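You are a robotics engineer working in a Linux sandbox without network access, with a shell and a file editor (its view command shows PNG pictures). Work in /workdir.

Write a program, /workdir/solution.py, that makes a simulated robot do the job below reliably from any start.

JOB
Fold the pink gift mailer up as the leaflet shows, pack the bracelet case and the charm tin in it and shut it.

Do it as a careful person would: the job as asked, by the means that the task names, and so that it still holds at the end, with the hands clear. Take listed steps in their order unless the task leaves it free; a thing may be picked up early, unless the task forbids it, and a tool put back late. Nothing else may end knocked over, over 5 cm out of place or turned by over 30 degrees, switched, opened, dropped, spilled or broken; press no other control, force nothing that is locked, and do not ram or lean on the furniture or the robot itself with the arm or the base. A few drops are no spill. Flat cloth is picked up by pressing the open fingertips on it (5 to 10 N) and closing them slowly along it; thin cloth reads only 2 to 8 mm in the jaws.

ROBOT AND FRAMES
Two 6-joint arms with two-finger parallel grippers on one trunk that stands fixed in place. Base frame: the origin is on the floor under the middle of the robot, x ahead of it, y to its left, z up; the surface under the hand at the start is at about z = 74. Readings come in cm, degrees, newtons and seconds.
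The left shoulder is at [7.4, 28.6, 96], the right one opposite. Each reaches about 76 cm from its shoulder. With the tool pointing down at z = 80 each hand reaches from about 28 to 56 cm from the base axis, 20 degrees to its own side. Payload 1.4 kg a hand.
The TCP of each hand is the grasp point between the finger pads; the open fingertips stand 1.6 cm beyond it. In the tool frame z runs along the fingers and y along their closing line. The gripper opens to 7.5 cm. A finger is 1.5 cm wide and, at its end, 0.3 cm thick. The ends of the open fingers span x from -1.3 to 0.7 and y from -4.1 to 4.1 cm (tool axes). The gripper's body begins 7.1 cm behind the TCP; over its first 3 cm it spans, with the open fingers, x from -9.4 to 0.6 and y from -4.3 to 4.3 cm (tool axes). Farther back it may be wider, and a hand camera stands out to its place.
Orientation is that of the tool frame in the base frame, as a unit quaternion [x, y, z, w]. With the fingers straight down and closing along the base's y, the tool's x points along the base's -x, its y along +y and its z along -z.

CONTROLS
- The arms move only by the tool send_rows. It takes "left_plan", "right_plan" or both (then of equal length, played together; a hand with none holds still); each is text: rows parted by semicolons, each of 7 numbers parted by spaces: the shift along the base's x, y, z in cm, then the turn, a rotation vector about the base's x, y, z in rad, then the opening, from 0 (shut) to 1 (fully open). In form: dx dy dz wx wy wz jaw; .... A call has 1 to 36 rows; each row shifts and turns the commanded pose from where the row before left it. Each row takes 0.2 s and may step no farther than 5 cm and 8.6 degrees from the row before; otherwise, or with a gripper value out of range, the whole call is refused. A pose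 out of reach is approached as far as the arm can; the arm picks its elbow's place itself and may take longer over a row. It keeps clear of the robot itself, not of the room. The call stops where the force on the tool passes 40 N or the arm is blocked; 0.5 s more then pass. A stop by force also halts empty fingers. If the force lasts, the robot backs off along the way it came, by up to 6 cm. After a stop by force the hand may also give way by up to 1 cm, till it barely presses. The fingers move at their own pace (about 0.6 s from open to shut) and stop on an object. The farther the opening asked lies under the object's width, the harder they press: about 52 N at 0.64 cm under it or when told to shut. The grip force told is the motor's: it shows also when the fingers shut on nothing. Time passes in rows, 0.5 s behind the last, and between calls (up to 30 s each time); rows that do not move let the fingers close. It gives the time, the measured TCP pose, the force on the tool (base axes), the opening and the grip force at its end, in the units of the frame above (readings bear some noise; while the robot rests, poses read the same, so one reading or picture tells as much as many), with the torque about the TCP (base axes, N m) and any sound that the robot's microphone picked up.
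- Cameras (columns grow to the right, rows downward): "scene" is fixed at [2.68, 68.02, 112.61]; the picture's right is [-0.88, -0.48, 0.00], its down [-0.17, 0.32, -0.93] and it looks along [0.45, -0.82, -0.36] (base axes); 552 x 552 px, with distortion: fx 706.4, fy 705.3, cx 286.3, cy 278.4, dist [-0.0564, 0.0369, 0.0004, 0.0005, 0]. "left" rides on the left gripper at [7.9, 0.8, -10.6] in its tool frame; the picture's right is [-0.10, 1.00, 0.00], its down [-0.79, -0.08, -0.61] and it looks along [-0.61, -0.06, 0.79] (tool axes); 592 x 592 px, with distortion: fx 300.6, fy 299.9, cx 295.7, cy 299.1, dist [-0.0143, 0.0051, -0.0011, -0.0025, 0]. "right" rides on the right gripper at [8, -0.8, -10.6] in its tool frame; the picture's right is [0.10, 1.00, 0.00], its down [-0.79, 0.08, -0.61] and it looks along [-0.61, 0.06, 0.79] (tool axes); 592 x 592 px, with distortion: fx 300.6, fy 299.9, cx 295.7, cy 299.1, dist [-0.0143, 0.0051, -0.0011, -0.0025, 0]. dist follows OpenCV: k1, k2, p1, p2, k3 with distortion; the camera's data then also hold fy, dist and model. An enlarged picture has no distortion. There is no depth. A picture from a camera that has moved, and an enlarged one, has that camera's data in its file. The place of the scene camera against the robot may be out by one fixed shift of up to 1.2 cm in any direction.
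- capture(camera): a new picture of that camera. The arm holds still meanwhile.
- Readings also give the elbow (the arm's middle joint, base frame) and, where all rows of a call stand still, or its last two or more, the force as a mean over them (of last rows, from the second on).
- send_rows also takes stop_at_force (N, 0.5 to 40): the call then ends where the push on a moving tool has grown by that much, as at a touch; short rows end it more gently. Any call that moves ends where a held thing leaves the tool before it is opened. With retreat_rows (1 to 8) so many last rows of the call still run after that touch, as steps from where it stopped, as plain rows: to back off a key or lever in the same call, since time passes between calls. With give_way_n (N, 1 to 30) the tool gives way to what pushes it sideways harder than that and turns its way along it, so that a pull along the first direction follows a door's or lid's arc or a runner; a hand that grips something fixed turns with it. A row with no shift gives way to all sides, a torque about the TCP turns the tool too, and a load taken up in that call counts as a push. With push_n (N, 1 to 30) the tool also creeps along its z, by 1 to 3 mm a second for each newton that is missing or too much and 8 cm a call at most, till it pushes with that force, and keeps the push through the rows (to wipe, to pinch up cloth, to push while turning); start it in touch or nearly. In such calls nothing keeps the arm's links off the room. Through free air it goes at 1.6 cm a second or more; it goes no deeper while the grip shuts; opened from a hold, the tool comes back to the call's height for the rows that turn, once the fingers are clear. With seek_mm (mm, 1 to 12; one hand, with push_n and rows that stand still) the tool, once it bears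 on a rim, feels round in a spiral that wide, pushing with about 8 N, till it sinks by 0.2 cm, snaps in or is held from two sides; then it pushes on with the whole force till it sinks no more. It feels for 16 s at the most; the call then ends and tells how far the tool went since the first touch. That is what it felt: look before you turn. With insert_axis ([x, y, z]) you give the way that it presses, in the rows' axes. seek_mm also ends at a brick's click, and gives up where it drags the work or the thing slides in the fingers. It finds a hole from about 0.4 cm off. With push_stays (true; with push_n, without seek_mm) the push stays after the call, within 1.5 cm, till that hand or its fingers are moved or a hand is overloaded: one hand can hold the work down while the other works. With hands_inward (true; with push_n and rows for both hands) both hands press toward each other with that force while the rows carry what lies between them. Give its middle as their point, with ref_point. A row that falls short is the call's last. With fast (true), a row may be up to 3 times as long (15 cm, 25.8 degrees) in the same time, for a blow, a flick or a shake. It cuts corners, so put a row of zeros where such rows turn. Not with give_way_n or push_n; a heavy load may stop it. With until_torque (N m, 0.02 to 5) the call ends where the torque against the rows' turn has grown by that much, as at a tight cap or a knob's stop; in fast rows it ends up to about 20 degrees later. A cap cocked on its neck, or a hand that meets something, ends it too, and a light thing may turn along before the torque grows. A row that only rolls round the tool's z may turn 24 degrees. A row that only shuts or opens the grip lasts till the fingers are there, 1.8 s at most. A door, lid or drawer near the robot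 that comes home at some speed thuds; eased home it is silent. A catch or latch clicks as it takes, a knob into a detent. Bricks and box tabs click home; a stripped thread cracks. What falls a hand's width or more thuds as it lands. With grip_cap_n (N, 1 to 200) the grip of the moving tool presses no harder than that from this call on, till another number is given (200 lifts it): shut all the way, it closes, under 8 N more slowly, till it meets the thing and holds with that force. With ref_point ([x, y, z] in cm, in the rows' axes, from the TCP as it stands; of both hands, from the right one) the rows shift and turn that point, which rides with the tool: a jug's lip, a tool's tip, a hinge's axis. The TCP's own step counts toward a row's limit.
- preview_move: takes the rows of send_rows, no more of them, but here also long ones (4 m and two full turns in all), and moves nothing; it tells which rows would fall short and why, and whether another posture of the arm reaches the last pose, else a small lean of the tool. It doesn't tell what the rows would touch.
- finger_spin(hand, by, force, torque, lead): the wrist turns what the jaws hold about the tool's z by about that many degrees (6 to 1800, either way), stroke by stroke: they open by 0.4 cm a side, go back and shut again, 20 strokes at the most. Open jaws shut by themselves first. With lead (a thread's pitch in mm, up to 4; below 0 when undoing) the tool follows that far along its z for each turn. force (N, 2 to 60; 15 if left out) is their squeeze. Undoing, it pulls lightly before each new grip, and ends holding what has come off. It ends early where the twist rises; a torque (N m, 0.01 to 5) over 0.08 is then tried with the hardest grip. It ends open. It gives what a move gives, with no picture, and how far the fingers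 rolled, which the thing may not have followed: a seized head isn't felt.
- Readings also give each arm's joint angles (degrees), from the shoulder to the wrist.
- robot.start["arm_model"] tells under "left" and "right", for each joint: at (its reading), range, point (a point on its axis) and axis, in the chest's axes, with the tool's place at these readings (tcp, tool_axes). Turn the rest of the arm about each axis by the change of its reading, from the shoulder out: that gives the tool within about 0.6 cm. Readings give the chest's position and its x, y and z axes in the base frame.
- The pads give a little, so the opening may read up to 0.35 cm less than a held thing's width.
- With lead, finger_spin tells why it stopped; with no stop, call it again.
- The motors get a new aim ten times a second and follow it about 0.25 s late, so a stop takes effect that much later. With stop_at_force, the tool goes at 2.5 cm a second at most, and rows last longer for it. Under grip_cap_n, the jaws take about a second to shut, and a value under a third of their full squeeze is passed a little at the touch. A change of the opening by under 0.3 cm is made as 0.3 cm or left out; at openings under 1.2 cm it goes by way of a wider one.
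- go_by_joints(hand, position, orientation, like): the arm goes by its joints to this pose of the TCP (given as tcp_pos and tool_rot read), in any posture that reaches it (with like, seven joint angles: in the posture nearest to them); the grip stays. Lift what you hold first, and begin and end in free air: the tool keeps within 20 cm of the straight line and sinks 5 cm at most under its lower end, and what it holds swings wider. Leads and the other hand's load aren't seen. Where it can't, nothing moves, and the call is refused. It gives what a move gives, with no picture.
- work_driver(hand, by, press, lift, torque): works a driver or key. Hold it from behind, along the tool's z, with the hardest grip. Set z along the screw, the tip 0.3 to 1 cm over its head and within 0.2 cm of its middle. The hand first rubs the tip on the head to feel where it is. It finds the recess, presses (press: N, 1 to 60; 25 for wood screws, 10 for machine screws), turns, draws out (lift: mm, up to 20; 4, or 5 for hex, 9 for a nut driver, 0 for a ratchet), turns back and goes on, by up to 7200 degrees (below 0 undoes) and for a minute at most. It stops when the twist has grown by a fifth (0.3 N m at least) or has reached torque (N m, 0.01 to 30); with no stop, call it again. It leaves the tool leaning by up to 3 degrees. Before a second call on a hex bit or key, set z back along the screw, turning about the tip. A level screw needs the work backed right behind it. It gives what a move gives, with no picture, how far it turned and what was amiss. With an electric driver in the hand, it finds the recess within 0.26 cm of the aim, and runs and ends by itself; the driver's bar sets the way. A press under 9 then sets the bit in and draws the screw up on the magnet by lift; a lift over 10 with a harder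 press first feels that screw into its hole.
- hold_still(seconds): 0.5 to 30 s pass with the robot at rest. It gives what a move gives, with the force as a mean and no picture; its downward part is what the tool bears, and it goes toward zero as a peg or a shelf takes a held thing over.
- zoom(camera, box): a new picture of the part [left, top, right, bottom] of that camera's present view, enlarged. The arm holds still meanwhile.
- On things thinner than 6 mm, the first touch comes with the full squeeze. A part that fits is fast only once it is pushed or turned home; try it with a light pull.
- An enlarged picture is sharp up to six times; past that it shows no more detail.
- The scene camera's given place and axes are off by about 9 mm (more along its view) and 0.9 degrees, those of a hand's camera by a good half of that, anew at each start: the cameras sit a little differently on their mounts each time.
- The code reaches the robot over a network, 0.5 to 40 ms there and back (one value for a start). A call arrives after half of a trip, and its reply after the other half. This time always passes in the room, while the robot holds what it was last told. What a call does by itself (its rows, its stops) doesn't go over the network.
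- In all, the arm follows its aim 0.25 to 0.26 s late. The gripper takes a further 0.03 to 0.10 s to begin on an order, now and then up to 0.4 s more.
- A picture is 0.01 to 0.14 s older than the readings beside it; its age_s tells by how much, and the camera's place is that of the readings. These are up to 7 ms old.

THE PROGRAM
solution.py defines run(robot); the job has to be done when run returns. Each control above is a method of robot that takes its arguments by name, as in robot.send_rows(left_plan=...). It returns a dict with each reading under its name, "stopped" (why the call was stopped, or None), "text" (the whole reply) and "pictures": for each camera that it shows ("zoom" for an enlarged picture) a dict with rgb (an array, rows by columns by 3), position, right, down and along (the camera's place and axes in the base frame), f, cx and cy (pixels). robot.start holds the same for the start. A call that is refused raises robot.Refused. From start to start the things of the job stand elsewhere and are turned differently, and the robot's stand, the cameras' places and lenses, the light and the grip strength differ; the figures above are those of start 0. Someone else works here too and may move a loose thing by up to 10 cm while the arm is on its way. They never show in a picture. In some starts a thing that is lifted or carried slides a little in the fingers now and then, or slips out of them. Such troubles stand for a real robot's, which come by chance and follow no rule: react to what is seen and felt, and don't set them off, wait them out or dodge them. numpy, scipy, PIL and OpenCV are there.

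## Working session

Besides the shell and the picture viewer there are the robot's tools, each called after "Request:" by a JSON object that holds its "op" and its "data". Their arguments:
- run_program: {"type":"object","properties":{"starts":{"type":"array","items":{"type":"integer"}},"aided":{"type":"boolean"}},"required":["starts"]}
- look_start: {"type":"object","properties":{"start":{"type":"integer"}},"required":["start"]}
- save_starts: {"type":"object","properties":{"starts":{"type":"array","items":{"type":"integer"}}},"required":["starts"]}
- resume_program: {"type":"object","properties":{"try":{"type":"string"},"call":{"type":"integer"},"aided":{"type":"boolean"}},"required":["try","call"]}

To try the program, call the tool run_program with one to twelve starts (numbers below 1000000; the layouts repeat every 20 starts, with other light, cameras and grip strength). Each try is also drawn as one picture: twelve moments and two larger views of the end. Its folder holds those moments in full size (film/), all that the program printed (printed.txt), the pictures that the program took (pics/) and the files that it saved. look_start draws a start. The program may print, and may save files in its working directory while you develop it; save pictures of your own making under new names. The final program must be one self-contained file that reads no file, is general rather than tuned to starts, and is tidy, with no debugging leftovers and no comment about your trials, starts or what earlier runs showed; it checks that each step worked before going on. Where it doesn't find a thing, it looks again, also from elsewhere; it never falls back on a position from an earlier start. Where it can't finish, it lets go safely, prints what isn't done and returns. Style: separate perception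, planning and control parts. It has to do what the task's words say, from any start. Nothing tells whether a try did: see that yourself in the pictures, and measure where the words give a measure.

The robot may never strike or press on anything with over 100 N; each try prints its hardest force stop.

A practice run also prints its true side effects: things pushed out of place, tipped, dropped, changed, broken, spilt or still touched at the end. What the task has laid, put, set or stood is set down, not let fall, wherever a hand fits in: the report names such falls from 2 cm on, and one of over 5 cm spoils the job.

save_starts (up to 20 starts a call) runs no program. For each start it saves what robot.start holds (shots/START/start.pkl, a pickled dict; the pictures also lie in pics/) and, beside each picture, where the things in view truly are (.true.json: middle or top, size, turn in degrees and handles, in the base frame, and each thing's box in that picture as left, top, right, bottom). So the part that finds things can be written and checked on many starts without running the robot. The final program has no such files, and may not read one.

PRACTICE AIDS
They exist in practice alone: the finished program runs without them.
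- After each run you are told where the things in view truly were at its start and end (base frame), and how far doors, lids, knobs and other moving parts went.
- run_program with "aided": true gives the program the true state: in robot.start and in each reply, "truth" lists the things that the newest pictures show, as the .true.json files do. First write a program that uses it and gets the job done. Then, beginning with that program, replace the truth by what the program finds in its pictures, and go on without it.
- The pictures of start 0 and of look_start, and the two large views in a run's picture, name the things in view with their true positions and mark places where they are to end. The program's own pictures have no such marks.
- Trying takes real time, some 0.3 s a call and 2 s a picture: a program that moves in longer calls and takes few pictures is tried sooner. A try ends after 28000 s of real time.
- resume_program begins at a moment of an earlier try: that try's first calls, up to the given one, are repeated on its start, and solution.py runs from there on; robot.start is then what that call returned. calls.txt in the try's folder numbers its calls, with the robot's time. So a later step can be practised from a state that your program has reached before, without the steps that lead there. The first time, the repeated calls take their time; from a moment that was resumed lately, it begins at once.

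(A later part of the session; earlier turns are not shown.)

```bash
cd /workdir; cat src/g_job.py
```

```text
MOST_TRIES = 10
LOCK = "roll the front wall and lock its tabs"
COVER_RANGES = {"back": (10, 94), "lid": (0, 94), "flap": (40, 100), "far wing": (20, 100), "near wing": (20, 100)}


class Job(Packer):
    """The order of the work: each step is chosen by what the last look showed."""

    def __init__(self, robot):
        super().__init__(robot)
        self.overbend = {}
        self.tries = Counter()
        self.passed = set()
        self.calibrated = self.seated = self.pressed = False

    def bring_mailer(self, left=(), right=()):
        """Slides the mailer square to the robot, to where each hand reaches some places and the stands leave room."""
        card = surface_points(panel_frames(frame(None, TABLE * EZ), self.estimate.angles), 1.0)

        def fault(pose, margin):
            x, y, yaw = pose
            lacks = [self.room.edge + 8.5 - x, self.room.overlap(carry(frame(turn(EZ, yaw), (x, y, 0)), card)) + 0.8]
            crowding = [self.control.crowding(hand, self.at(*place, mailer=pose + (shift, 0, 0)))
                        for hand, places in zip(HANDS, (left, right)) for place in places for shift in (-margin, margin)]
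            return max(0, max(lacks) + margin, *crowding) + (abs(yaw) > 4 or not 3.5 < y < 14)

        if fault(self.pose, 0.3) == 0:
            return
        goal = min((vec(x, y, 0) for x in np.arange(27, 44) for y in (6, 9, 12)),
                   key=lambda pose: 10 * fault(pose, 1.3) + abs(pose[0] - 38.5) + 0.5 * pose[1])
        for _ in range(3):
            if fault(self.pose, 0.3) <= fault(goal, 0.9) or (np.abs(self.pose - goal) < (0.6, 1.5, 2)).all():
                break
            self.clear_way(goal)
            with self.checked("left", -3, self.standing(*EARS)):
                self.slide_mailer(goal)

    def bring_side(self, side):
        self.bring_mailer(left=[((side * 11.5, 4, 0.5), -90, 4.5, 90 - side * 90, JAW, (0, 0, -28)),
                                ((side * 15.9, 5.5, 0.6), -90, 22, 90 + 5 * side, 0)],
                          right=[((0, -6, 0), 70, 25, -100, 0)])

    def bring_wing(self, side):
        self.bring_mailer(left=[((0, -17, 0), -90, 38, 90, 0)],
                          right=[((side * 10.3, -22, 0.5), 90, 4.5, 90 - side * 90, JAW, (0, 0, -28)),
                                 ((side * 14.6, -23.5, 0.6), 90, 36, -90, 0)])

    def bring_ear(self, side, end):
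        sweeper, holder = HANDS[::end]
        self.bring_mailer(**{sweeper: [((side * 11.4, end * 12, z), -end * 90, 38, end * 90, 0) for z in (2.5, 9)],
                             holder: [((side * 9.2 * (not self.locked), -end * 4.4, 4.0), end * 90, 35, -end * 90, 4)]})

    def bring_front(self):
        self.bring_mailer(left=[((0, 21.5, z), 0, 48, 90, 0) for z in (0.5, 9)] + [((0, 7.3, 1.6), 0)],
                          right=[((-9.3, -1.8, 1.3), 90, 30, -90, 4), ((-4.4, 7, 6.3), -25, 66, -105, 0, (0, -3, -29), FLANK)])

    def bring_lid(self):
        self.bring_mailer(left=[((0, 7.3, 3.8), 0)],
                          right=[((0, -29, 2.3), 0, 90 - self.angle("flap"), -90, 3), ((0, -21, 16.5), 0, -16, -90, 3)])

    def bend_for(self, hinge, rest, most):
        """How far to bend a crease for it to rest at an angle; farther each time it has come back short."""
        if hinge in self.overbend:
            self.overbend[hinge] += np.clip((rest - self.angle(hinge)) / 0.657, 3, 8) * (self.angle(hinge) > rest - 20)
        return int(min(self.overbend.setdefault(hinge, 10 + rest / 0.657), most))

    def push_for(self, hinge):
        """How hard to bear on a panel's edge; harder each time it has slipped away."""
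        return min(6 + 1.5 * self.tries[f"fold the {hinge}"], 12)

    def set_out(self):
        self.calibrate()
        self.bring_side(1)
        self.calibrate()
        self.calibrated = True

    def lift_inner(self):
        with self.checked("left", 6, {"inner": (0, 24)}):
            self.park("right")
            self.lift_edge("left", Crease(0, INNER_Y, 90, 5.47), 0)

    def fold_side(self, side):
        hinge = SIDES[side] + " side"
        self.bring_side(side)
        if self.angle(hinge) < 5:
            with self.checked("left", 0, {hinge: (0, 24)}, side):
                self.park("right")
                self.lift_edge("left", Crease(side * SIDE_X, 4, 90 - side * 90, 5.73), -90)
        if self.angle(hinge) >= 5:
            with self.checked("left", 0, {hinge: (0, 100)}, side):
                self.come_over("left", self.at((side * 15, 6, 3), -90, 22, 90, 0))
                self.hold_down("right", 0, -6, 70, 25, -100)
                self.fold_over("left", Crease(side * SIDE_X, 5.5, 90 - side * 90, 5.73), -90, 22, 90 + 5 * side,
                               min(self.angle(hinge), 55), self.bend_for(hinge, 83, 150), self.push_for(hinge))

    def fold_ear(self, side, end):
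        hinge = f"{SIDES[side]} {'front' if end > 0 else 'back'} ear"
        sweeper, holder = HANDS[::end]
        self.bring_ear(side, end)
        start, stop = max(self.angle(hinge) - 12, 0), self.bend_for(hinge, 91 if end > 0 else 96, 162)
        brushed = self.standing(*[name for name in HINGES if SIDES[side] + " side" in hinge_chain(name)])
        with self.checked(sweeper, end * 4, brushed | {hinge: (0, 104)}, side):
            self.come_over(sweeper, self.at((side * 11, end * 13, 9), -end * 90, 35, end * 90, 0))
            if self.locked:
                self.pinch_front()
            else:
                self.grip_side(holder, side, -end * 4.4)
            self.sweep_ear(sweeper, side, end, start, stop)
            self.rise(sweeper)
            self.let_go(holder)

    def fold_front(self):
        self.bring_front()
        if any(self.short_of(name + " front ear", 81) for name in SIDES.values()):
            return
        with self.guarded():
            if not self.locked:
                self.roll_front()
                self.work_wall_down()
            if self.locked or self.control.clicked:
                self.park("right")
                self.press_front(7.6, 8.1, 7.2)
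                self.seated = self.control.clicked or self.tries[LOCK] > 3
        if self.control.clicked or self.seated:
            self.fix(TRAY)
        else:
            self.fixed, self.hoped = set(), TRAY
            self.estimate.expect("front", 52, 4)
            self.look("left", 6, self.standing(*EARS) | {"front": (0, 70), "roll": (0, 60), "inner": (6, 90)})
        self.look("right", -3, {name + " back ear": (50, 110) for name in SIDES.values()})

    def fold_wing(self, side):
        hinge = SIDES[side] + " wing"
        self.bring_wing(side)
        if self.angle(hinge) < 5:
            with self.checked("right", -18, {hinge: (0, 24)}, side):
                self.park("left")
                self.lift_edge("right", Crease(side * WING_X, -22, 90 - side * 90, 4.9), 90)
        if self.angle(hinge) >= 5:
            with self.checked("right", -18, {hinge: (0, 102)}, side):
                self.come_over("right", self.at((side * 14, -23.5, 3), 90, 36, -90, 0))
                self.hold_down("left", 0, -17, -90, 38, 90)
                self.fold_over("right", Crease(side * WING_X, -23.5, 90 - side * 90, 4.9), 90, 36, -90,
                               min(self.angle(hinge), 55), self.bend_for(hinge, 93, 165), self.push_for(hinge))

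    def fold_flap(self):
        crease = Crease(0, FLAP_Y, -90, 4.78)
        if self.angle("flap") < 5:
            with self.checked("right", -24, {"flap": (0, 24)}):
                self.park("left")
                self.lift_edge("right", crease, 0)
        if self.angle("flap") >= 5:
            with self.checked("right", -24, {"flap": (0, 100)}):
                self.come_over("right", self.at((0, -33, 3), 0, 25, -90, 0))
                self.hold_down("left", 0, -17, -90, 38, 90)
                self.fold_over("right", crease, 0, 25, -90, min(self.angle("flap"), 55),
                               self.bend_for("flap", 65, 130), self.push_for("flap"))

    def fill(self, thing):
        if not any(self.packed(other) for other in THINGS):
            self.bring_lid()
        self.pack(thing)

    def shut(self):
        with self.checked("left", 0):
            self.park("right")
            self.pinch_front()
            if self.lid_lies():
                self.lift_lid()
                self.look("right", -17, {"back": (0, 28), "lid": (-4, 20), "flap": (40, 84)}, alone=False)
            if self.lid_lies():
                raise Trouble("the lid did not stay up")
            self.unsure.update(COVER_RANGES)
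            self.raise_back()
            self.close_lid()
            for hinge, angle in COVER.items():
                self.estimate.expect(hinge, angle, 3)
            self.hoped = COVER

    def press_shut(self):
        """Presses on the lid's front end and the wall beside it, so that the lid lies flush with its flap and wings all in."""
        with self.checked("left", 0, COVER_RANGES):
            self.fixed, self.hoped = self.fixed - set(COVER), COVER
            self.park("right")
            self.press_front(7.1, 7.5)
            self.pressed = True

    def short_of(self, hinge, angle):
        """Whether a crease needs more folding; a little less will do once it has passed, or been tried three times."""
        slack = max(4 * ((hinge, angle) in self.passed), 3 * (self.tries[f"fold the {hinge}"] - 2))
        if self.loose(hinge) and self.angle(hinge) < angle - slack:
            return True
        self.passed.add((hinge, angle))
        return False

    def next_step(self):
        """The first step of the leaflet that is not done, as its name and how to do it; None at the end."""
        if self.room is None:
            return "find the blank", self.survey
        if self.lost:
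            return "find the mailer again", self.find_mailer
        if not self.calibrated:
            return "lay out the blank", self.set_out
        if not self.locked and self.angle("inner") < 4:
            return "lift the inner wall", self.lift_inner
        for side, name in SIDES.items():
            if self.short_of(name + " side", 72):
                return f"fold the {name} side", lambda: self.fold_side(side)
        if self.angle("back") < 30:
            for side, name in reversed(SIDES.items()):
                for end, word, least in ((1, "front", 81), (-1, "back", 89 if self.seated else 70)):
                    if self.short_of(f"{name} {word} ear", least):
                        return f"fold the {name} {word} ear", lambda: self.fold_ear(side, end)
            if not self.seated:
                return LOCK, self.fold_front
            for side, name in SIDES.items():
                if self.short_of(name + " wing", 88):
                    return f"fold the {name} wing", lambda: self.fold_wing(side)
            if self.short_of("flap", 54):
                return "fold the flap", self.fold_flap
            for thing in THINGS:
                if not self.packed(thing):
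                    return f"pack the {thing.name}", lambda: self.fill(thing)
        if self.angle("back") + self.angle("lid") < 150:
            return "shut the lid", self.shut
        return None if self.closed and self.pressed else ("press the lid home", self.press_shut)

    def work(self):
        """Does step after step; returns the name of the one at which it had to give up, if any."""
        while step := self.next_step():
            name, do = step
            self.tries[name] += 1
            if self.tries[name] > MOST_TRIES:
                return name
            try:
                do()
            except Trouble as trouble:
                print(f"Could not {name}: {trouble}.")
                self.back_off()
                self.lost = True
        return None


def run(robot):
    job = Job(robot)
    undone = job.work()
    with suppress(Trouble):
        job.park(*HANDS)
    print(f"Not done: {undone}, and the steps after it." if undone else "The mailer is folded, packed and shut.")
```

```bash
cd /workdir; cat src/d_control.py; cat src/b_geometry.py
```

```text
# =============================================================================
# Control
# =============================================================================

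JAW = 7.5
UNREACHED = 20.0
SERVO_GIVE = 1 / vec(5.2, 5.2, 5.2, 0.35, 0.35, 0.35)    # degrees per N m


class Station:
    """A place on a hand's way: the true pose, the opening, and the force exerted at the tool point ref."""

    def __init__(self, pose, jaw=None, push=(0, 0, 0), ref=TIP):
        self.pose, self.jaw, self.push, self.ref = pose, jaw, np.asarray(push, float), np.asarray(ref, float)

    @property
    def point(self):
        return carry(self.pose, self.ref)

    def shifted(self, shift):
        return Station(frame(None, shift) @ self.pose, self.jaw, self.push, self.ref)

    def toward(self, other, share):
        rotation = turn(np.degrees(turn_vector(other.pose[:3, :3] @ self.pose[:3, :3].T)), share) @ self.pose[:3, :3]
        ref = (1 - share) * self.ref + share * other.ref
        point = (1 - share) * self.point + share * other.point
        return Station(frame(rotation, point - rotation @ ref), (1 - share) * self.jaw + share * other.jaw,
                       (1 - share) * self.push + share * other.push, ref)


class Control:
    """Moves the hands to true poses, by way of the estimate of the arms' errors."""

    def __init__(self, robot):
        self.robot = robot
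        self.reading = robot.start
        chest = np.array(robot.start["chest position"], float)
        self.arms = {h: Arm(robot.start["arm_model"][h], chest) for h in HANDS}
        self.estimate = Estimate(self.arms)
        self.sent, self.aimed, self.station = {}, {}, {}
        self.clicked = False
        self.overloads = 0
        self.adrift = set()
        self.room = None
        for hand in HANDS:
            self.rebase(hand, min(JAW, round(self.opening(hand), 1)))

    # ---- readings

    def read_pose(self, hand):
        return frame(Rotation.from_quat(self.reading[hand + "_tool_rot"]).as_matrix(),
                     self.reading[hand + "_tcp_pos"])

    def joints(self, hand):
        return np.array(self.reading[hand + "_joint angles"], float)[JOINTS]

    def opening(self, hand):
        return self.reading[hand + "_grip_width"]

    def force(self, hand):
        return np.array(self.reading.get(hand + "_mean force", self.reading[hand + "_force"]), float)

    def pose(self, hand):
        """Where the tool truly is."""
        return self.estimate.correction(hand, self.joints(hand)) @ self.read_pose(hand)

    def listen(self):
        self.clicked |= bool(re.search(r"heard:.*click", self.reading["text"]))

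    def picture(self, hand, box=None):
        if box is None:
            data = self.robot.capture(camera=hand)["pictures"][hand]
        else:
            data = self.robot.zoom(camera=hand, box=list(box))["pictures"]["zoom"]
        return Picture(data, hand, self.joints(hand), self.read_pose(hand), self.opening(hand))

    # ---- from stations to rows

    def rebase(self, hand, jaw):
        """Takes the place where the hand stands as the place where it is told to be."""
        self.sent[hand], self.aimed[hand] = self.read_pose(hand), self.joints(hand)
        self.station[hand] = Station(self.pose(hand), jaw)
        self.adrift.add(hand)

    def anchor(self, hand):
        """In free air: tells the arm outright to be where it is, so that later rows start from a known pose."""
        pose, joints, reading = self.read_pose(hand), self.joints(hand), self.reading
        with suppress(self.robot.Refused):
            self.reading = self.robot.go_by_joints(hand=hand, position=reading[hand + "_tcp_pos"],
                                                   orientation=reading[hand + "_tool_rot"], like=reading[hand + "_joint angles"])
            self.listen()
            self.sent[hand], self.aimed[hand] = pose, joints
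            self.station[hand] = Station(self.pose(hand), self.station[hand].jaw)
            self.adrift.discard(hand)

    def joints_for(self, hand, station, seed):
        """The joint aims that bring the tool to a station with its force, and the miss."""
        arm = self.arms[hand]
        for _ in range(3):
            offsets, shoulder = self.estimate.arm_errors(hand, seed)
            goal = invert(shoulder) @ station.pose
            seed, before = arm.solve(goal, seed, offsets), seed
            if np.abs(seed - before).max() < 4:
                break
        pose, points, axes = arm.chain(seed + offsets)
        torque = np.cross(axes, carry(pose, station.ref) - points) @ station.push / 100
        give = torque * (SERVO_GIVE + self.estimate.sag(hand))
        joints = arm.allowed(seed + give)
        return joints, np.linalg.norm(pose_error(goal, arm.chain(joints - give + offsets)[0]))

    def lacks(self, hand, joints, jaw, margin=0.3):
        """How much room the hand and its wrist lack in a posture: from the trunk, and from the stands."""
        pose, arm, _ = self.arms[hand].chain(joints)
        half = (JAW if jaw is None else jaw) / 2 + 0.3
        gripper = carry(pose, np.vstack([GRIPPER, TIP + half * EY, TIP - half * EY]))
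        behind = np.r_[np.where(gripper[:, 2] < 91, 18.8, 15.5) - gripper[:, 0], 17 - arm[3:, 0], 0].max()
        if self.room is None:
            return behind, 0
        balls = carry(self.estimate.correction(hand, joints), np.vstack([gripper, 0.3 * arm[2] + 0.7 * arm[3], arm[3:5]]))
        return behind, max(self.room.overlap(balls, GIRTHS) + margin, 0)

    def crowding(self, hand, station):
        """How much room a hand lacks at a station; a great deal where it cannot get at all."""
        joints, miss = self.joints_for(hand, station, self.arms[hand].rest)
        behind, ahead = self.lacks(hand, joints, station.jaw)
        return UNREACHED + miss + behind if miss > 0.1 or behind > 0 else ahead

    def rows(self, hand, stations, step, exact=True):
        """Stations and joint aims, row by row, along straight lines."""
        out, last, joints = [], self.station[hand], self.aimed[hand]
        for station in stations:
            station = Station(station.pose, last.jaw if station.jaw is None else station.jaw, station.push, station.ref)
            way = np.linalg.norm(carry(last.pose, station.ref) - station.point)
            angle = np.degrees(np.linalg.norm(turn_vector(station.pose[:3, :3] @ last.pose[:3, :3].T)))
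            push = np.linalg.norm(station.push - last.push)
            count = int(np.ceil(max(way / step, angle / min(7.0, 2 + 3 * step), push / 8, 1e-6)))
            for k in range(1, count + 1):
                between = last.toward(station, k / count)
                joints, miss = self.joints_for(hand, between, joints)
                if exact and miss > (0.4 if k == count else 1.2):
                    raise Trouble(f"the {hand} hand cannot reach along its path")
                out.append((between, joints))
            last = station
        return out

    def send(self, rows, **options):
        """Sends rows, each a station and joint aims for one or both hands; returns why they were cut short."""
        plans = {hand: [] for hand in rows[0]}
        for row in rows:
            for hand, (station, joints) in row.items():
                pose, last = self.arms[hand].chain(joints)[0], self.sent[hand]
                numbers = [*(pose[:3, 3] - last[:3, 3]), *turn_vector(pose[:3, :3] @ last[:3, :3].T),
                           np.clip(station.jaw / JAW, 0, 1)]
                plans[hand].append(" ".join(f"{v:.5f}" for v in numbers))
                self.station[hand], self.aimed[hand], self.sent[hand] = station, joints, pose
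        try:
            self.reading = self.robot.send_rows(**{hand + "_plan": "; ".join(plan) for hand, plan in plans.items()}, **options)
        except self.robot.Refused as refusal:
            return f"refused ({refusal})"
        self.listen()
        for hand in plans:
            if any(key.startswith(f"{hand} hand out of reach") for key in self.reading):
                if np.linalg.norm((self.read_pose(hand) - self.sent[hand])[:3, 3]) > 2.5:
                    return f"the {hand} hand cannot follow"
                self.rebase(hand, self.station[hand].jaw)
        return self.reading["stopped"]

    def split(self, rows):
        """The same rows, with more put between those that lie too far apart."""
        out, last = [], dict(self.aimed)
        for row in rows:
            count = 1
            for hand, (_, joints) in row.items():
                step = invert(self.arms[hand].chain(last[hand])[0]) @ self.arms[hand].chain(joints)[0]
                count = max(count, np.linalg.norm(step[:3, 3]) / 4.4, np.degrees(np.linalg.norm(turn_vector(step[:3, :3]))) / 7.6)
            for share in np.linspace(0, 1, int(np.ceil(count)) + 1)[1:]:
                out.append({hand: (station, last[hand] + share * (joints - last[hand]))
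                            for hand, (station, joints) in row.items()})
            last.update({hand: joints for hand, (_, joints) in row.items()})
        return out

    def start_afresh(self, fault):
        """After a stop, the arms are told to be where they stand."""
        for hand in HANDS:
            self.rebase(hand, self.station[hand].jaw)
        self.overloads += "force" in fault

    def play(self, paths, **options):
        """Plays paths for one or both hands, and goes on where card only slipped from between the fingers."""
        length = max(len(path) for path in paths.values())
        rows = self.split([{hand: path[min(k, len(path) - 1)] for hand, path in paths.items()} for k in range(length)])
        slips = 0
        while rows:
            fault = self.send(rows[:36], **options)
            if not fault:
                rows = self.split(rows[36:])
                continue
            self.start_afresh(fault)
            slips += 1
            if "left the tool" not in fault or slips > 6:
                raise Trouble(f"a move was cut short: {fault}")
            stopped_in = re.search(r"row (\d+)", fault)
            done = min(int(stopped_in.group(1)) if stopped_in else 36, len(rows), 36) - 1
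            rows = self.split(rows[done:])

    def move(self, hand, *stations, step=3.0, rest=0, exact=True, **options):
        path = self.rows(hand, stations, step, exact)
        self.play({hand: path + path[-1:] * rest}, **options)

    def settle(self, hand, station, tries=3, within=0.15):
        """Shifts the aim till the tool has caught up with a station that it trails."""
        shift = np.zeros(3)
        for _ in range(tries):
            miss = station.point - carry(self.pose(hand), station.ref)
            if np.linalg.norm(miss) < within:
                break
            shift += np.clip(0.8 * miss, -1, 1)
            self.move(hand, station.shifted(shift), step=1.0)

    def move_both(self, step=3.0, **stations):
        """Moves both hands so that they pass their stations together."""
        for pair in zip(*stations.values()):
            self.play({hand: self.rows(hand, [station], step) for hand, station in zip(stations, pair)})

    def steered(self, hand, joints, most):
        """A posture, shifted by at most so far to where the hand has room."""
        arm, shift = self.arms[hand], 0.0
        pose = arm.chain(joints)[0]
        for _ in range(4):
            behind, ahead = self.lacks(hand, joints, None, margin=2.5)
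            if behind == ahead == 0:
                break
            shift = np.clip(shift + (behind or -ahead), -most, most)
            joints = arm.solve(frame(None, shift * EX) @ pose, joints)
        return joints

    def swing(self, **stations):
        """Takes hands through free air by their joints, steering clear of the trunk and the stands."""
        paths = {}
        for hand, station in stations.items():
            if hand in self.adrift or np.linalg.norm((self.read_pose(hand) - self.sent[hand])[:3, 3]) > 2.5:
                self.anchor(hand)
            start = self.aimed[hand]
            goal, miss = self.joints_for(hand, station, self.arms[hand].rest)
            if miss > 0.3:
                raise Trouble(f"the {hand} hand cannot reach its place")
            station = Station(station.pose, self.station[hand].jaw if station.jaw is None else station.jaw, ref=station.ref)
            count = int(np.ceil(max((np.abs(goal - start) / (3, 3, 4, 5, 5, 5)).max(), 1)))
            paths[hand] = [(station, self.steered(hand, start + (goal - start) * k / count, 1.5 * min(k, count - k)))
                           for k in range(1, count + 1)]
        self.play(paths)

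    def grip(self, hand, jaw, rows=5, **options):
        now = self.station[hand]
        self.play({hand: [(Station(now.pose, jaw, now.push, now.ref), self.aimed[hand])] * rows}, **options)

    def wait(self, seconds):
        self.reading = self.robot.hold_still(seconds=seconds)
        self.listen()
        if fault := self.reading["stopped"]:
            self.start_afresh(fault)
            raise Trouble(f"a wait was cut short: {fault}")

    def feel_down(self, hand, station, start):
        """Lowers the tool, from so far over a station, till it touches; returns how far over it the tool then is."""
        for lift in np.arange(start, -2.0, -0.3):
            self.move(hand, station.shifted(lift * EZ), step=1.0)
            if self.force(hand)[2] > 9:
                return carry(self.pose(hand), station.ref)[2] - station.point[2]
        raise Trouble(f"the {hand} hand finds nothing to press on")

    def bear_down(self, hand, station, start=0.5):
        """Sets the tool down by feel and presses with a station's push; returns how far that lifts the aim."""
        lift = self.feel_down(hand, Station(station.pose, station.jaw, ref=station.ref), start) + 0.2
        for _ in range(6):
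            self.move(hand, station.shifted(lift * EZ), step=1.0, rest=1)
            excess = self.force(hand)[2] + station.push[2]
            if abs(excess) < 2.5:
                break
            lift += np.clip(0.035 * excess, -0.5, 0.5)
        return lift

    def press_along(self, hand, stations, lift, chunk=3, **options):
        """Follows stations that press down, keeping their push by feel; returns the last lift of the aim."""
        for first in range(0, len(stations), chunk):
            part = stations[first:first + chunk]
            self.move(hand, *[station.shifted(lift * EZ) for station in part], step=0.8, **options)
            lift += np.clip((self.force(hand)[2] + part[-1].push[2]) / 35, -0.3, 0.4)
        return lift

# =============================================================================
# Geometry
# =============================================================================

def vec(*values):
    return np.array(values, float)


def unit(v):
    return v / (np.linalg.norm(v, axis=-1, keepdims=True) + 1e-12)


def turn(axis, degrees):
    """Rotation matrix about a unit axis."""
    return cv2.Rodrigues(np.asarray(axis, float) * np.radians(degrees))[0]


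def turn_vector(rotation):
    """Rotation vector of a matrix, in radians."""
    return Rotation.from_matrix(rotation).as_rotvec()


def sin(degrees):
    return np.sin(np.radians(degrees))


def cos(degrees):
    return np.cos(np.radians(degrees))


def wrap(degrees, period=360.0):
    return (degrees + period / 2) % period - period / 2


def frame(rotation=None, position=(0, 0, 0)):
    out = np.eye(4)
    if rotation is not None:
        out[:3, :3] = rotation
    out[:3, 3] = position
    return out


def small_frame(shift, degrees, about=np.zeros(3)):
    """A shift and a turn (rotation vector in degrees) about a point."""
    rotation = turn(degrees, 1.0)
    return frame(rotation, about + shift - rotation @ about)


def invert(pose):
    return frame(pose[:3, :3].T, -pose[:3, :3].T @ pose[:3, 3])


def carry(pose, points):
    return np.asarray(points, float) @ pose[:3, :3].T + pose[:3, 3]


def square_up(matrix):
    u, _, vt = np.linalg.svd(matrix)
    return u @ vt


# ---- The mailer --------------------------------------------------------------
# Mailer axes: origin in the middle of the floor panel's thickness, x toward the
# far side wall, y toward the front wall, z up.  Outlines are those of the flat blank.

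CARD = 0.3
SIDE_X, END_Y, WALL, EAR_Y = 8.65, 7.65, 5.72, 7.33
ROLL_Y, INNER_Y, INNER_END = 13.35, 14.02, 19.49
LID_Y, FLAP_Y, FLAP_END, WING_X = -13.37, -27.67, -32.45, 8.2


def both_halves(half):
    return half + [(-x, y) for x, y in reversed(half)]


class Panel:
    def __init__(self, parent, pivot, axis, outline, holes=()):
        self.parent = parent
        self.pivot = vec(*pivot, 0)
        self.axis = np.asarray(axis, float)
        points = np.array(outline, np.float32)
        self.outline = points if cv2.contourArea(points, True) > 0 else points[::-1].copy()
        self.holes = [np.array(h, np.float32) for h in holes]


def make_panels():
    slot = [(3.05, 6.73), (3.05, 7.16), (6.65, 7.16), (6.65, 6.73)]
    panels = {
        "floor": Panel(None, (0, 0), EX, both_halves([(SIDE_X, -END_Y), (SIDE_X, END_Y)]),
                       [slot, [(-x, y) for x, y in reversed(slot)]]),
        "front": Panel("floor", (0, END_Y), EX, both_halves([(8.75, END_Y), (8.75, ROLL_Y)])),
        "roll": Panel("front", (0, ROLL_Y), EX, both_halves([(8.45, ROLL_Y), (8.45, INNER_Y)])),
        "inner": Panel("roll", (0, INNER_Y), EX, both_halves(
            [(8.45, INNER_Y), (8.2, INNER_END), (6.55, INNER_END), (6.45, 19.79),
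             (3.15, 19.79), (3.05, INNER_END)])),
        "back": Panel("floor", (0, -END_Y), -EX, both_halves([(SIDE_X, LID_Y), (SIDE_X, -END_Y)])),
        "lid": Panel("back", (0, LID_Y), -EX, both_halves([(WING_X, FLAP_Y), (WING_X, LID_Y)])),
        "flap": Panel("lid", (0, FLAP_Y), -EX, both_halves([(6.57, FLAP_END), (7.68, FLAP_Y)])),
    }
    ear = [(8.97, EAR_Y), (14.2, EAR_Y), (14.2, 11.3), (13.1, 13.25), (8.97, 13.25)]
    wing = [(WING_X, -26.93), (13.1, -24.97), (13.1, -19.25), (12.2, -17.45), (11.2, -15.95),
            (10.2, -14.8), (9.2, -14.12), (WING_X, -13.9)]
    for name, s in (("far", 1), ("near", -1)):
        side = [(SIDE_X, -EAR_Y), (14.38, -EAR_Y), (14.38, EAR_Y), (SIDE_X, EAR_Y)]
        panels[name + " side"] = Panel("floor", (s * SIDE_X, 0), -s * EY, [(s * x, y) for x, y in side])
        for end, e in (("front", 1), ("back", -1)):
            panels[f"{name} {end} ear"] = Panel(name + " side", (0, e * EAR_Y), e * EX,
                                                [(s * x, e * y) for x, y in ear])
        panels[name + " wing"] = Panel("lid", (s * WING_X, 0), -s * EY, [(s * x, y) for x, y in wing])
    return panels


PANELS = make_panels()
HINGES = [name for name in PANELS if name != "floor"]
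SIDES = {1: "far", -1: "near"}
EARS = [name for name in HINGES if name.endswith("ear")]
TRAY = {"front": 90, "roll": 86, "inner": 94, "far side": 89, "near side": 89, "far front ear": 90, "near front ear": 90}
COVER = {"back": 90, "lid": 90, "flap": 90, "far wing": 90, "near wing": 90}


def hinge_chain(name):
    """The hinges between the floor and a panel."""
    return [] if name == "floor" else hinge_chain(PANELS[name].parent) + [name]


def panel_frames(floor, angles):
    """For each panel, the pose that takes flat-blank points to their folded place."""
    frames = {"floor": floor}
    for name in HINGES:
        panel = PANELS[name]
        frames[name] = frames[panel.parent] @ small_frame(0.0, panel.axis * angles[name], panel.pivot)
    return frames


# ---- The arms ----------------------------------------------------------------

JOINTS = [0, 1, 3, 4, 5, 6]
FINGERS_DOWN = np.diag([-1.0, 1.0, -1.0])
TIP = vec(0.15, 0, 1.6)
GRIPPER = np.array([(x, y, z) for x, z in ((-9.4, -7.1), (0.6, -7.1)) for y in (-4.3, 4.3)] + [(9, 0, -11.5)])
GIRTHS = vec(0.6, 0.6, 0.6, 0.6, 3.0, 0.4, 0.4, 5.0, 5.5, 5.0)      # about those points, the fingertips, forearm and wrist
LEAST_ELBOW = 26.0  # on a straighter arm the joints' friction reads as a great force
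LEVER = 15.0        # the length, in cm, that counts as much as a turn of one radian


def pose_error(goal, pose):
    return np.r_[goal[:3, 3] - pose[:3, 3], LEVER * turn_vector(goal[:3, :3] @ pose[:3, :3].T)]


class Arm:
    """Kinematics of one arm as its motors read it."""

    def __init__(self, model, chest):
        self.rest = np.array(model["at"], float)[JOINTS]
        self.limits = np.array(model["range"], float)[JOINTS]
        self.limits[2, 0] = max(self.limits[2, 0], LEAST_ELBOW)
        self.points = np.array(model["point"], float)[JOINTS] + chest
        self.axes = unit(np.array(model["axis"], float)[JOINTS])
        self.tool = frame(square_up(np.array(model["tool_axes"]).T), np.array(model["tcp"]) + chest)

    def chain(self, joints):
        """The tool's pose, and a point on and the direction of each joint's axis."""
        pose, points, axes = np.eye(4), [], []
        for point, axis, change in zip(self.points, self.axes, joints - self.rest):
            points.append(carry(pose, point))
            axes.append(pose[:3, :3] @ axis)
            pose = pose @ small_frame(0.0, axis * change, point)
        return pose @ self.tool, np.array(points), np.array(axes)

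    def allowed(self, joints):
        return np.clip(joints, self.limits[:, 0] + 1.5, self.limits[:, 1] - 1.5)

    def solve(self, goal, seed, offsets=0.0):
        """The joint angles that bring the tool to a pose, or as near to it as their ranges allow."""
        joints = self.allowed(seed)
        for _ in range(40):
            pose, points, axes = self.chain(joints + offsets)
            miss = pose_error(goal, pose)
            if np.linalg.norm(miss) < 0.01:
                break
            jacobian = np.vstack([np.cross(axes, pose[:3, 3] - points).T, LEVER * axes.T])
            for _ in range(3):
                step = np.degrees(jacobian.T @ np.linalg.solve(jacobian @ jacobian.T + 0.5 * np.eye(6), miss))
                stuck = (self.allowed(joints + step) == joints) & jacobian.any(0)
                if not stuck.any():
                    break
                jacobian[:, stuck] = 0
            joints, before = self.allowed(joints + step * min(1.0, 25 / (np.abs(step).max() + 1e-9))), joints
            if np.abs(joints - before).max() < 0.002:
                break
        return joints

    def gravity(self, joints):
        """Rough torque of the links' weight on each joint, N m."""
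        pose, points, axes = self.chain(joints)
        centres = [(points[1] + points[2]) / 2, (points[2] + points[3]) / 2, points[4],
                   0.7 * points[5] + 0.3 * pose[:3, 3]]
        torque = np.zeros(6)
        for centre, mass, last in zip(centres, (1.5, 1.0, 0.7, 0.9), (2, 3, 4, 6)):
            torque[:last] += (np.cross(centre - points[:last], -0.0981 * mass * EZ) * axes[:last]).sum(1)
        return torque
```

```bash
cd /workdir; cat dev/sol_drive.py; cat dev/sol_res.py; cat dev/res.txt; cat dev/harness.py; cat dev/sub.py; cat dev/lg.sh dev/sum2.sh
```

```text
import sys,re; sys.path.insert(0,'/workdir/dev')
from harness import *
def run(robot):
    drive(begin(robot,override=False),tries=5,troubles=4)
import sys,re,glob; sys.path.insert(0,'/workdir/dev')
from harness import *
def run(robot):
    cfg=eval(open('/workdir/dev/res.txt').read())
    n=int(re.search(r'start(\d+)',os.getcwd()).group(1))
    drive(begin(robot,cfg['ck'][n],override=False),until=cfg['until'],tries=cfg.get('tries',5),troubles=cfg.get('troubles',2))
{'ck': {121: '/workdir/runs/075_start121/ck_487.pkl', 122: '/workdir/runs/075_start122/ck_472.pkl', 123: '/workdir/runs/075_start123/ck_471.pkl', 124: '/workdir/runs/075_start124/ck_401.pkl', 127: '/workdir/runs/075_start127/ck_464.pkl', 128: '/workdir/runs/075_start128/ck_385.pkl', 132: '/workdir/runs/075_start132/ck_368.pkl', 133: '/workdir/runs/075_start133/ck_502.pkl', 140: '/workdir/runs/077_start140/ck_445.pkl', 141: '/workdir/runs/077_start141/ck_386.pkl', 142: '/workdir/runs/077_start142/ck_451.pkl', 145: '/workdir/runs/077_start145/ck_469.pkl', 146: '/workdir/runs/077_start146/ck_446.pkl', 149: '/workdir/runs/077_start149/ck_530.pkl', 150: '/workdir/runs/077_start150/ck_489.pkl', 151: '/workdir/runs/077_start151/ck_531.pkl'},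 'until': 'wing', 'tries': 2, 'troubles': 0}import sys, glob, pickle, os, time, traceback
import numpy as np
np.set_printoptions(precision=2, suppress=True, linewidth=200)
for f in sorted(glob.glob('/workdir/src/*.py')): exec(compile(open(f).read(), f, 'exec'), globals())
TN={'left side':'far side','right side':'near side','left front ear':'far front ear','right front ear':'near front ear','left back ear':'far back ear','right back ear':'near back ear','front wall':'front','wall top':'roll','inner wall':'inner','back wall':'back','lid':'lid','lid flap':'flap','left lid wing':'far wing','right lid wing':'near wing'}
SH={'far side':'fS','near side':'nS','far front ear':'fFE','near front ear':'nFE','far back ear':'fBE','near back ear':'nBE','front':'F','roll':'R','inner':'I','back':'B','lid':'L','flap':'Fl','far wing':'fW','near wing':'nW'}
LOG=None
def log(*a):
    global LOG
    if LOG is None: LOG=open('log.txt','w')
    print(*a,file=LOG,flush=True)
class Spy:
    """Wraps the robot: counts calls, keeps the truth, logs sounds."""
    def __init__(s,r): s.r=r; s.start=r.start; s.Refused=r.Refused; s.n=0; s.T={}; s.fresh=set(); s.note(r.start); s.t=0
    def note(s,o):
        s.fresh=set()
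        for t in o.get('truth',[]):
            n=t['name'].replace('pink gift mailer ',''); n=TN.get(n,n); s.T[n]=t; s.fresh.add(n)
        s.t=o.get('t',getattr(s,'t',0))
    def __getattr__(s,k):
        f=getattr(s.r,k)
        def g(**kw):
            o=f(**kw); s.n+=1; s.note(o)
            if o.get('stopped'): log('  STOP',s.n,o['stopped'][:90],o['left_force'],o['right_force'])
            for l in o['text'].split('\n'):
                if any(w in l for w in ('sound','short','heard','click','reach','thud')): log('  TEXT',s.n,l[:260])
            return o
        return g
    def ang(s): return {h:s.T[h]['now'] for h in HINGES if h in s.T}
    def box(s):
        m=s.T['pink gift mailer']; return np.array(m['centre']),(m['yaw']%360)-180
    def line(s,only=None):
        if 'pink gift mailer' not in s.T: return ''
        c,y=s.box(); b='box %.1f %.1f %.1f y%.0f t%.0f | '%(*c,y,s.T['pink gift mailer']['tilt']); k=np.r_[c,y/4,s.T['pink gift mailer']['tilt']/4]
        if np.abs(k-s.__dict__.get('lastbox',0)).max()<0.15: b='| '
        else: s.lastbox=k
        return b+' '.join('%s=%.0f%s'%(SH[h],a,'' if h in s.fresh else '?') for h,a in s.ang().items() if abs(a-s.__dict__.setdefault('seen',{}).get(h,0))>0.9 and not s.seen.update({h:a}))
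REC=[]
def show(c,tag,*hands):
    out=''
    REC.append(dict(tag=tag,reading={k:v for k,v in c.reading.items() if k not in('pictures','truth','text')},aimed=dict(c.aimed))); pickle.dump((REC,c.arms),open('rec.pkl','wb'))
    for h in hands:
        B=invert(c.estimate.floor); st=c.station[h]; p=carry(B@c.pose(h),st.ref); a=carry(B,st.point); out+=' %s%s lag%s F%s'%(h[0],(p+(0,0,0.15)).round(1),(p-a).round(1),(B[:3,:3]@c.force(h)).round(0))+(' w%.2f g%.0f'%(c.opening(h),c.reading[h+'_grasp_force']) if c.opening(h)>0.1 else '')
    log('#%d %s'%(c.robot.n,tag),out,c.robot.line())
def checkpoint(obj,c,name):
    """Saves the program's state at the present call, for resume_program."""
    r=c.robot; c.robot=None
    try: pickle.dump(dict(obj=obj,n=r.n,T=r.T),open(f'ck_{name}.pkl','wb'))
    finally: c.robot=r
    log('CHECKPOINT',name,'call',r.n)
def restore(robot,path):
    d=pickle.load(open(path,'rb')); r=Spy(robot); r.n=d['n']; r.T={**d['T'],**r.T}; o=d['obj']; c=getattr(o,'control',o); c.robot=r
    if not hasattr(c,'station'): c.station={h:Station(c.estimate.correction(h,c.aimed[h])@c.sent[h],c.jaw[h]*7.5) for h in HANDS}
    return o,r
def tool(at,heading,lean=0,toward=0,ref=TIP):
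    R=turn(vec(-sin(toward),cos(toward),0),lean)@turn(EZ,heading)@FINGERS_DOWN
    return frame(R,np.asarray(at,float)-R@ref)
def M(c,at,heading,lean=0,toward=0,ref=TIP,jaw=None,push=(0,0,0)):
    """Station given in mailer axes, z from the table."""
    x,y,_,_,_,yaw=c.estimate.mean[c.estimate.POSE]
    return Station(frame(turn(EZ,yaw),(x,y,TABLE))@tool(at,heading,lean,toward,ref),jaw,turn(EZ,yaw)@np.array(push,float),ref)
def sync(c):
    cen,yaw=c.robot.box(); e=c.estimate; e.mean[54:56]=cen[:2]; e.mean[59]=yaw
def both(c,step=3.0,rest=0,**kw):
    opts={k:kw.pop(k) for k in list(kw) if k not in HANDS}
    paths={h:c.rows(h,ps,step) for h,ps in kw.items()}
    return c.play({h:p+p[-1:]*rest for h,p in paths.items()},**opts)
def job_from(robot,path):
    o,r=restore(robot,path)
    if isinstance(o,Control):
        j=Job.__new__(Job); j.control=o; j.estimate=o.estimate; o=j
    return o,o.control,r
def sync(c):
    r=c.robot; cen,yaw=r.box(); e=c.estimate; e.mean[54:56]=cen[:2]
    if abs(wrap(e.mean[59]-yaw))>0.7: e.mean[59]=yaw
    for h,a in r.ang().items(): e.mean[e.index(h)]=a

TRACK=[]
_play=Control.play
def _spy_play(self,paths,*a,**kw):
    last={h:self.aimed[h] for h in paths}
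    sl=self.__dict__.setdefault('dev_slack',{h:np.zeros(6) for h in HANDS})
    for h,p in paths.items():
        for st,q in p: sl[h]=np.clip(sl[h]+(q-last[h])/0.6,-1,1); last[h]=q
    _play(self,paths,**kw)
    who=traceback.extract_stack()[-3].name
    for h in paths: TRACK.append((h,who,self.aimed[h],sl[h].copy(),self.joints(h),self.arms[h].gravity(self.joints(h)),self.force(h)))
    pickle.dump(TRACK,open('track.pkl','wb'))
Control.play=_spy_play

def overlay(e,p,scale=1):
    im=cv2.resize(p.rgb[...,::-1],None,fx=scale,fy=scale,interpolation=cv2.INTER_CUBIC).copy(); o=Outline(p,e.camera(p),e.frames())
    for q,op in zip(o.pixels,o.open): cv2.circle(im,tuple(np.round(((q+0.5)*scale-0.5)*16).astype(int).tolist()),14,(0,255,0) if op else (255,255,0),-1,cv2.LINE_AA,4)
    return im
def sheet(ims,cols,out='/tmp/a.png',size=None):
    ims=[cv2.resize(i,size,interpolation=cv2.INTER_AREA) if size else i for i in ims]
    while len(ims)%cols: ims.append(np.zeros_like(ims[0]))
    cv2.imwrite(out,np.vstack([np.hstack(ims[i:i+cols]) for i in range(0,len(ims),cols)]))
def sync(c):
    r=c.robot; cen,yaw=r.box(); e=c.estimate; e.mean[48:50]=cen[:2]
    if abs(wrap(e.mean[50]-yaw))>0.7: e.mean[50]=yaw
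    for h,a in r.ang().items(): e.mean[e.index(h)]=a

# ---------------- generic dev hooks
CFG=dict(override=True,mock=False,n=0)
def where():
    fr=[f for f in traceback.extract_stack() if '/src/' in f.filename and 'control' not in f.filename and f.name!='<lambda>']
    return '%s:%d'%(fr[-1].name,fr[-1].lineno) if fr else ''
def _logged_play(self,paths,*a,**kw):
    try: _play(self,paths,*a,**kw)
    finally:
        if not CFG['mock']:
            out=''; B=invert(self.estimate.floor)
            for h in paths:
                st=self.station[h]; p=carry(B@self.pose(h),st.ref); a=carry(B,st.point)
                if 'lift_edge' in where(): out+=' r%.1f/%.1f'%tuple(np.degrees(np.arcsin(q[2,1])) for q in (st.pose,self.pose(h)))
                if 'press_tabs' in where() and h=='right': out+=' e%.1f/%.1f'%tuple(np.degrees(np.arcsin(q[2,:3]@unit(vec(-1.02,-0.35,-1)))) for q in (st.pose,self.pose(h)))
                out+=' %s%s lag%s F%s'%(h[0],(p+(0,0,0.15)).round(1),(p-a).round(1),(B[:3,:3]@self.force(h)).round(0))+(' w%.2f g%.0f'%(self.opening(h),self.reading[h+'_grasp_force']) if 0.1<self.opening(h)<7.4 else '')
            log('  #%d %s'%(self.robot.n,where()),re.sub(r'\[ +','[',re.sub(r' +',' ',out)),self.robot.line())
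Control.play=_logged_play
_track=Estimate.track; _fit_pose=Estimate.fit_pose; _note=Mover.note_things
def _dev_track(e,pictures,changed):
    r=CFG['job'].control.robot
    if CFG['mock']:
        for h in changed:
            a=e.angles[h]
            if a==90 and h in ('back','lid') or changed[h][0]>30 and a>60: continue
            e.expect(h,{'inner':9,'back':8,'lid':3}.get(h, a if a>60 and 'ear' not in h else 92 if 'ear' in h else 13 if changed[h][1]<50 else 80 if 'side' in h else 93 if 'wing' in h else 65),1)
        return True
    pre=(e.mean.copy(),e.cov.copy()); ok=_track(e,pictures,changed); CFG['n']+=1
    for p in pictures: p.__dict__.pop('contrast',None)
    pickle.dump(dict(pre=pre,arms=e.arms,pictures=pictures,changed=changed,T=dict(r.T),fresh=set(r.fresh),where=where(),post=e.mean.copy()),open('look_%03d.pkl'%r.n,'wb'))
    s='LOOK #%d %s %s'%(r.n,pictures[0].hand,'ok' if ok else 'FAILED')
    if 'pink gift mailer' in r.T:
        cen,yaw=r.box(); s+=' pose%s err%s'%(e.mean[e.POSE].round(1),(e.mean[e.POSE]-np.r_[cen[:2],yaw]).round(1))
        for h,a in r.ang().items():
            d=e.angles[h]-a
            if h in changed or abs(d)>2.5: s+=' %s=%.0f(%+.1f%s)'%(SH[h],a,d,'' if h in r.fresh else '?')
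            if CFG['override'] and abs(d)>4 and h in r.fresh: e.expect(h,a,1); s+='!!'
    else: s+=' pose%s '%e.mean[e.POSE].round(1)+' '.join('%s=%.0f'%(SH[h],e.angles[h]) for h in changed)
    log(s); return ok
Estimate.track=_dev_track
_shows=Estimate.shows
def _dev_shows(e,pictures,angles):
    if CFG['mock']: return True
    r=CFG['job'].control.robot; pre=(e.mean.copy(),e.cov.copy()); ok=_shows(e,pictures,angles)
    for p in pictures: p.__dict__.pop('contrast',None)
    pickle.dump(dict(pre=pre,arms=e.arms,pictures=pictures,changed={},angles=angles,T=dict(r.T),fresh=set(r.fresh),where=where(),post=e.mean.copy()),open('shut_%03d.pkl'%r.n,'wb'))
    log('LOOK #%d SHOWS %s'%(r.n,ok),' '.join('%s=%.0f'%(SH[h],a) for h,a in r.ang().items() if h in angles)); return ok
Estimate.shows=_dev_shows
def _dev_note(j,pictures,things):
    r=j.control.robot
    if CFG['mock']:
        for th in things:
            if th not in j.sightings and th.name in r.T: j.sightings[th]=(vec(*r.T[th.name]['centre'][:2]),r.T[th.name]['yaw'])
        return things
    seen=_note(j,pictures,things); views=j.estimate.views(pictures)
    for p in pictures: p.__dict__.pop('contrast',None)
    pickle.dump(dict(views=views,names=[t.name for t in things],T=dict(r.T),where=where()),open('thing_%03d.pkl'%r.n,'wb'))
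    for th in things:
        s='THING #%d %s %s'%(r.n,th.name,j.sightings[th][0].round(1) if th in seen else 'NOT SEEN')
        if th in seen and th.name in r.T: t=r.T[th.name]; s+=' err%s %.0f tilt%s'%((j.sightings[th][0]-t['centre'][:2]).round(1),wrap(j.sightings[th][1]-t['yaw'],180),t['tilt'])
        log(s)
    return seen
Mover.note_things=_dev_note
def save_job(j,name):
    c=j.control; r=c.robot; c.robot=None; S=j.sightings; j.sightings={t.name:v for t,v in S.items()}; rd=c.reading; c.reading={k:v for k,v in rd.items() if k not in('pictures','truth')}
    try: pickle.dump(dict(obj=j,n=r.n,T=r.T),open('ck_%03d.pkl'%r.n,'wb'))
    finally: c.robot=r; j.sightings=S; c.reading=rd
def load_job(robot,path):
    d=pickle.load(open(path,'rb')); r=Spy(robot); r.n=d['n']; r.T={**d['T'],**r.T}; j=d['obj']; j.control.robot=r
    j.sightings={t:j.sightings[t.name] for t in THINGS if t.name in j.sightings}
    for k,v in dict(overloads=0,adrift=set()).items(): j.control.__dict__.setdefault(k,v)
    j.control.__dict__.setdefault('clicked',j.__dict__.get('locked',False))
    for k,v in dict(passed=set(),seated=j.control.clicked,unsure={},hoped={},pressed=False,fixed=set(TRAY) if j.__dict__.get('locked') else set(),lost=False,surveys=1,tries=Counter(),calibrated=True).items(): j.__dict__.setdefault(k,v)
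    if j.__dict__.get('closed'): j.fixed|=set(COVER)
    return j
def begin(robot,ck=None,**cfg):
    j=load_job(robot,ck) if ck else Job(Spy(robot))
    CFG.update(job=j,mock=type(robot).__name__=='Mock',**cfg)
    if CFG['mock']: mock_perception(j)
    return j
def mock_perception(j):
    r=j.control.robot
    def fit_pose(e,pictures,wanted=None):
        if j.room is None: cen,yaw=r.box(); e.place((*cen[:2],yaw),1,1)
        return True
    Estimate.fit_pose=fit_pose
    class R(Room):
        def see_table(s,views): pass
        def __init__(s,views,card,things):
            import __main__; i=__main__.START; s.y=np.arange(-68,68,0.25); E=EDGES[i]; s.edge=E; s.stands=np.where(s.y>-2,E+34.8,np.where(s.y>-36,E+36.5,86))
    globals()['Room']=R; globals()['save_job']=lambda *a:None
    Packer.holds=lambda s,t:True
    _press=Folder.__dict__.get('_press',Folder.press_front); Folder._press=_press
    def press(s,*a): _press(s,*a); s.control.clicked=True
    Folder.press_front=press
EDGES=[22,30.75,17,16,25,19,23,20,22,20,17,15.5,28.5,14.75,21,24,20,21,24,30.75]
class Halt(BaseException): pass
_next=Job.next_step; _back=Mover.back_off
def _dev_next(j):
    step=_next(j)
    if step is None: log('DONE #%d t=%.0f'%(j.control.robot.n,j.control.robot.t)); return None
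    save_job(j,''); log('STEP #%d %s  t=%.0f'%(j.control.robot.n,step[0],j.control.robot.t),j.pose.round(1))
    if CFG.get('until') and CFG['until'] in step[0]: raise Halt
    if j.tries[step[0]]>=CFG['tries']: log('GIVE UP',step[0]); raise Halt
    return step
def _dev_back(j):
    t=sys.exc_info()[1]; log('TROUBLE #%d'%j.control.robot.n,str(t)[:110],' > '.join('%s:%d'%(f.name,f.lineno) for f in traceback.extract_tb(t.__traceback__) if '/src/' in f.filename))
    CFG['troubles']-=1
    if CFG['troubles']<0: raise Halt
    _back(j)
Job.next_step=_dev_next; Mover.back_off=_dev_back
def drive(j,until=None,tries=4,troubles=2):
    CFG.update(until=until,tries=tries,troubles=troubles)
    try: log('LEFT',j.work()); j.park(*HANDS)
    except Halt: pass
def sub(f,a,b,n=1):
    s=open(f).read(); assert s.count(a)>=1,(f,a); assert n==0 or s.count(a)==n,(f,a,s.count(a)); open(f,'w').write(s.replace(a,b))
def between(f,a,b,new):
    s=open(f).read(); i=s.index(a); k=s.index(b,i); open(f,'w').write(s[:i]+new+s[k:])
A,G,P,C,E,K,J=['/workdir/src/'+n for n in ('a_head.py','b_geometry.py','c_perception.py','d_control.py','e_planning.py','f_packing.py','g_job.py')]
#!/bin/bash
# lg.sh [run] : compact log
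f=${1:-$(ls -d /workdir/runs/* | tail -1)}; cut -c1-190 $f/log.txt | sed -E 's/lag\[[^]]*\] //' | grep -v "park\|picture_from\|rise:"
#!/bin/bash
# short summary: no pose errors, only changed hinges
cd /workdir; dev/sum.sh "$@" | sed -E 's/ err\[[^]]*\]//g; s/ R=[0-9]\([^)]*\)//g; s/ I=[0-9]\([^)]*\)//g; s/fold the //; s/ t=[0-9]+//; s/THING (#[0-9]+) (bracelet|charm) /\1 /g; s/work:[0-9]+ > //; s/stopped in row [0-9]+ //; s/a move was cut short: //; s/the force on the tool passed its limit at//; s/\(the readings[^[]*//; s/ \|#[0-9]+( \|)/ |\1/g; s/\(([+-][01]\.[0-9]\??)\)//g' | grep -v "^Could\|^Backing" | cut -c1-${W:-420}
```

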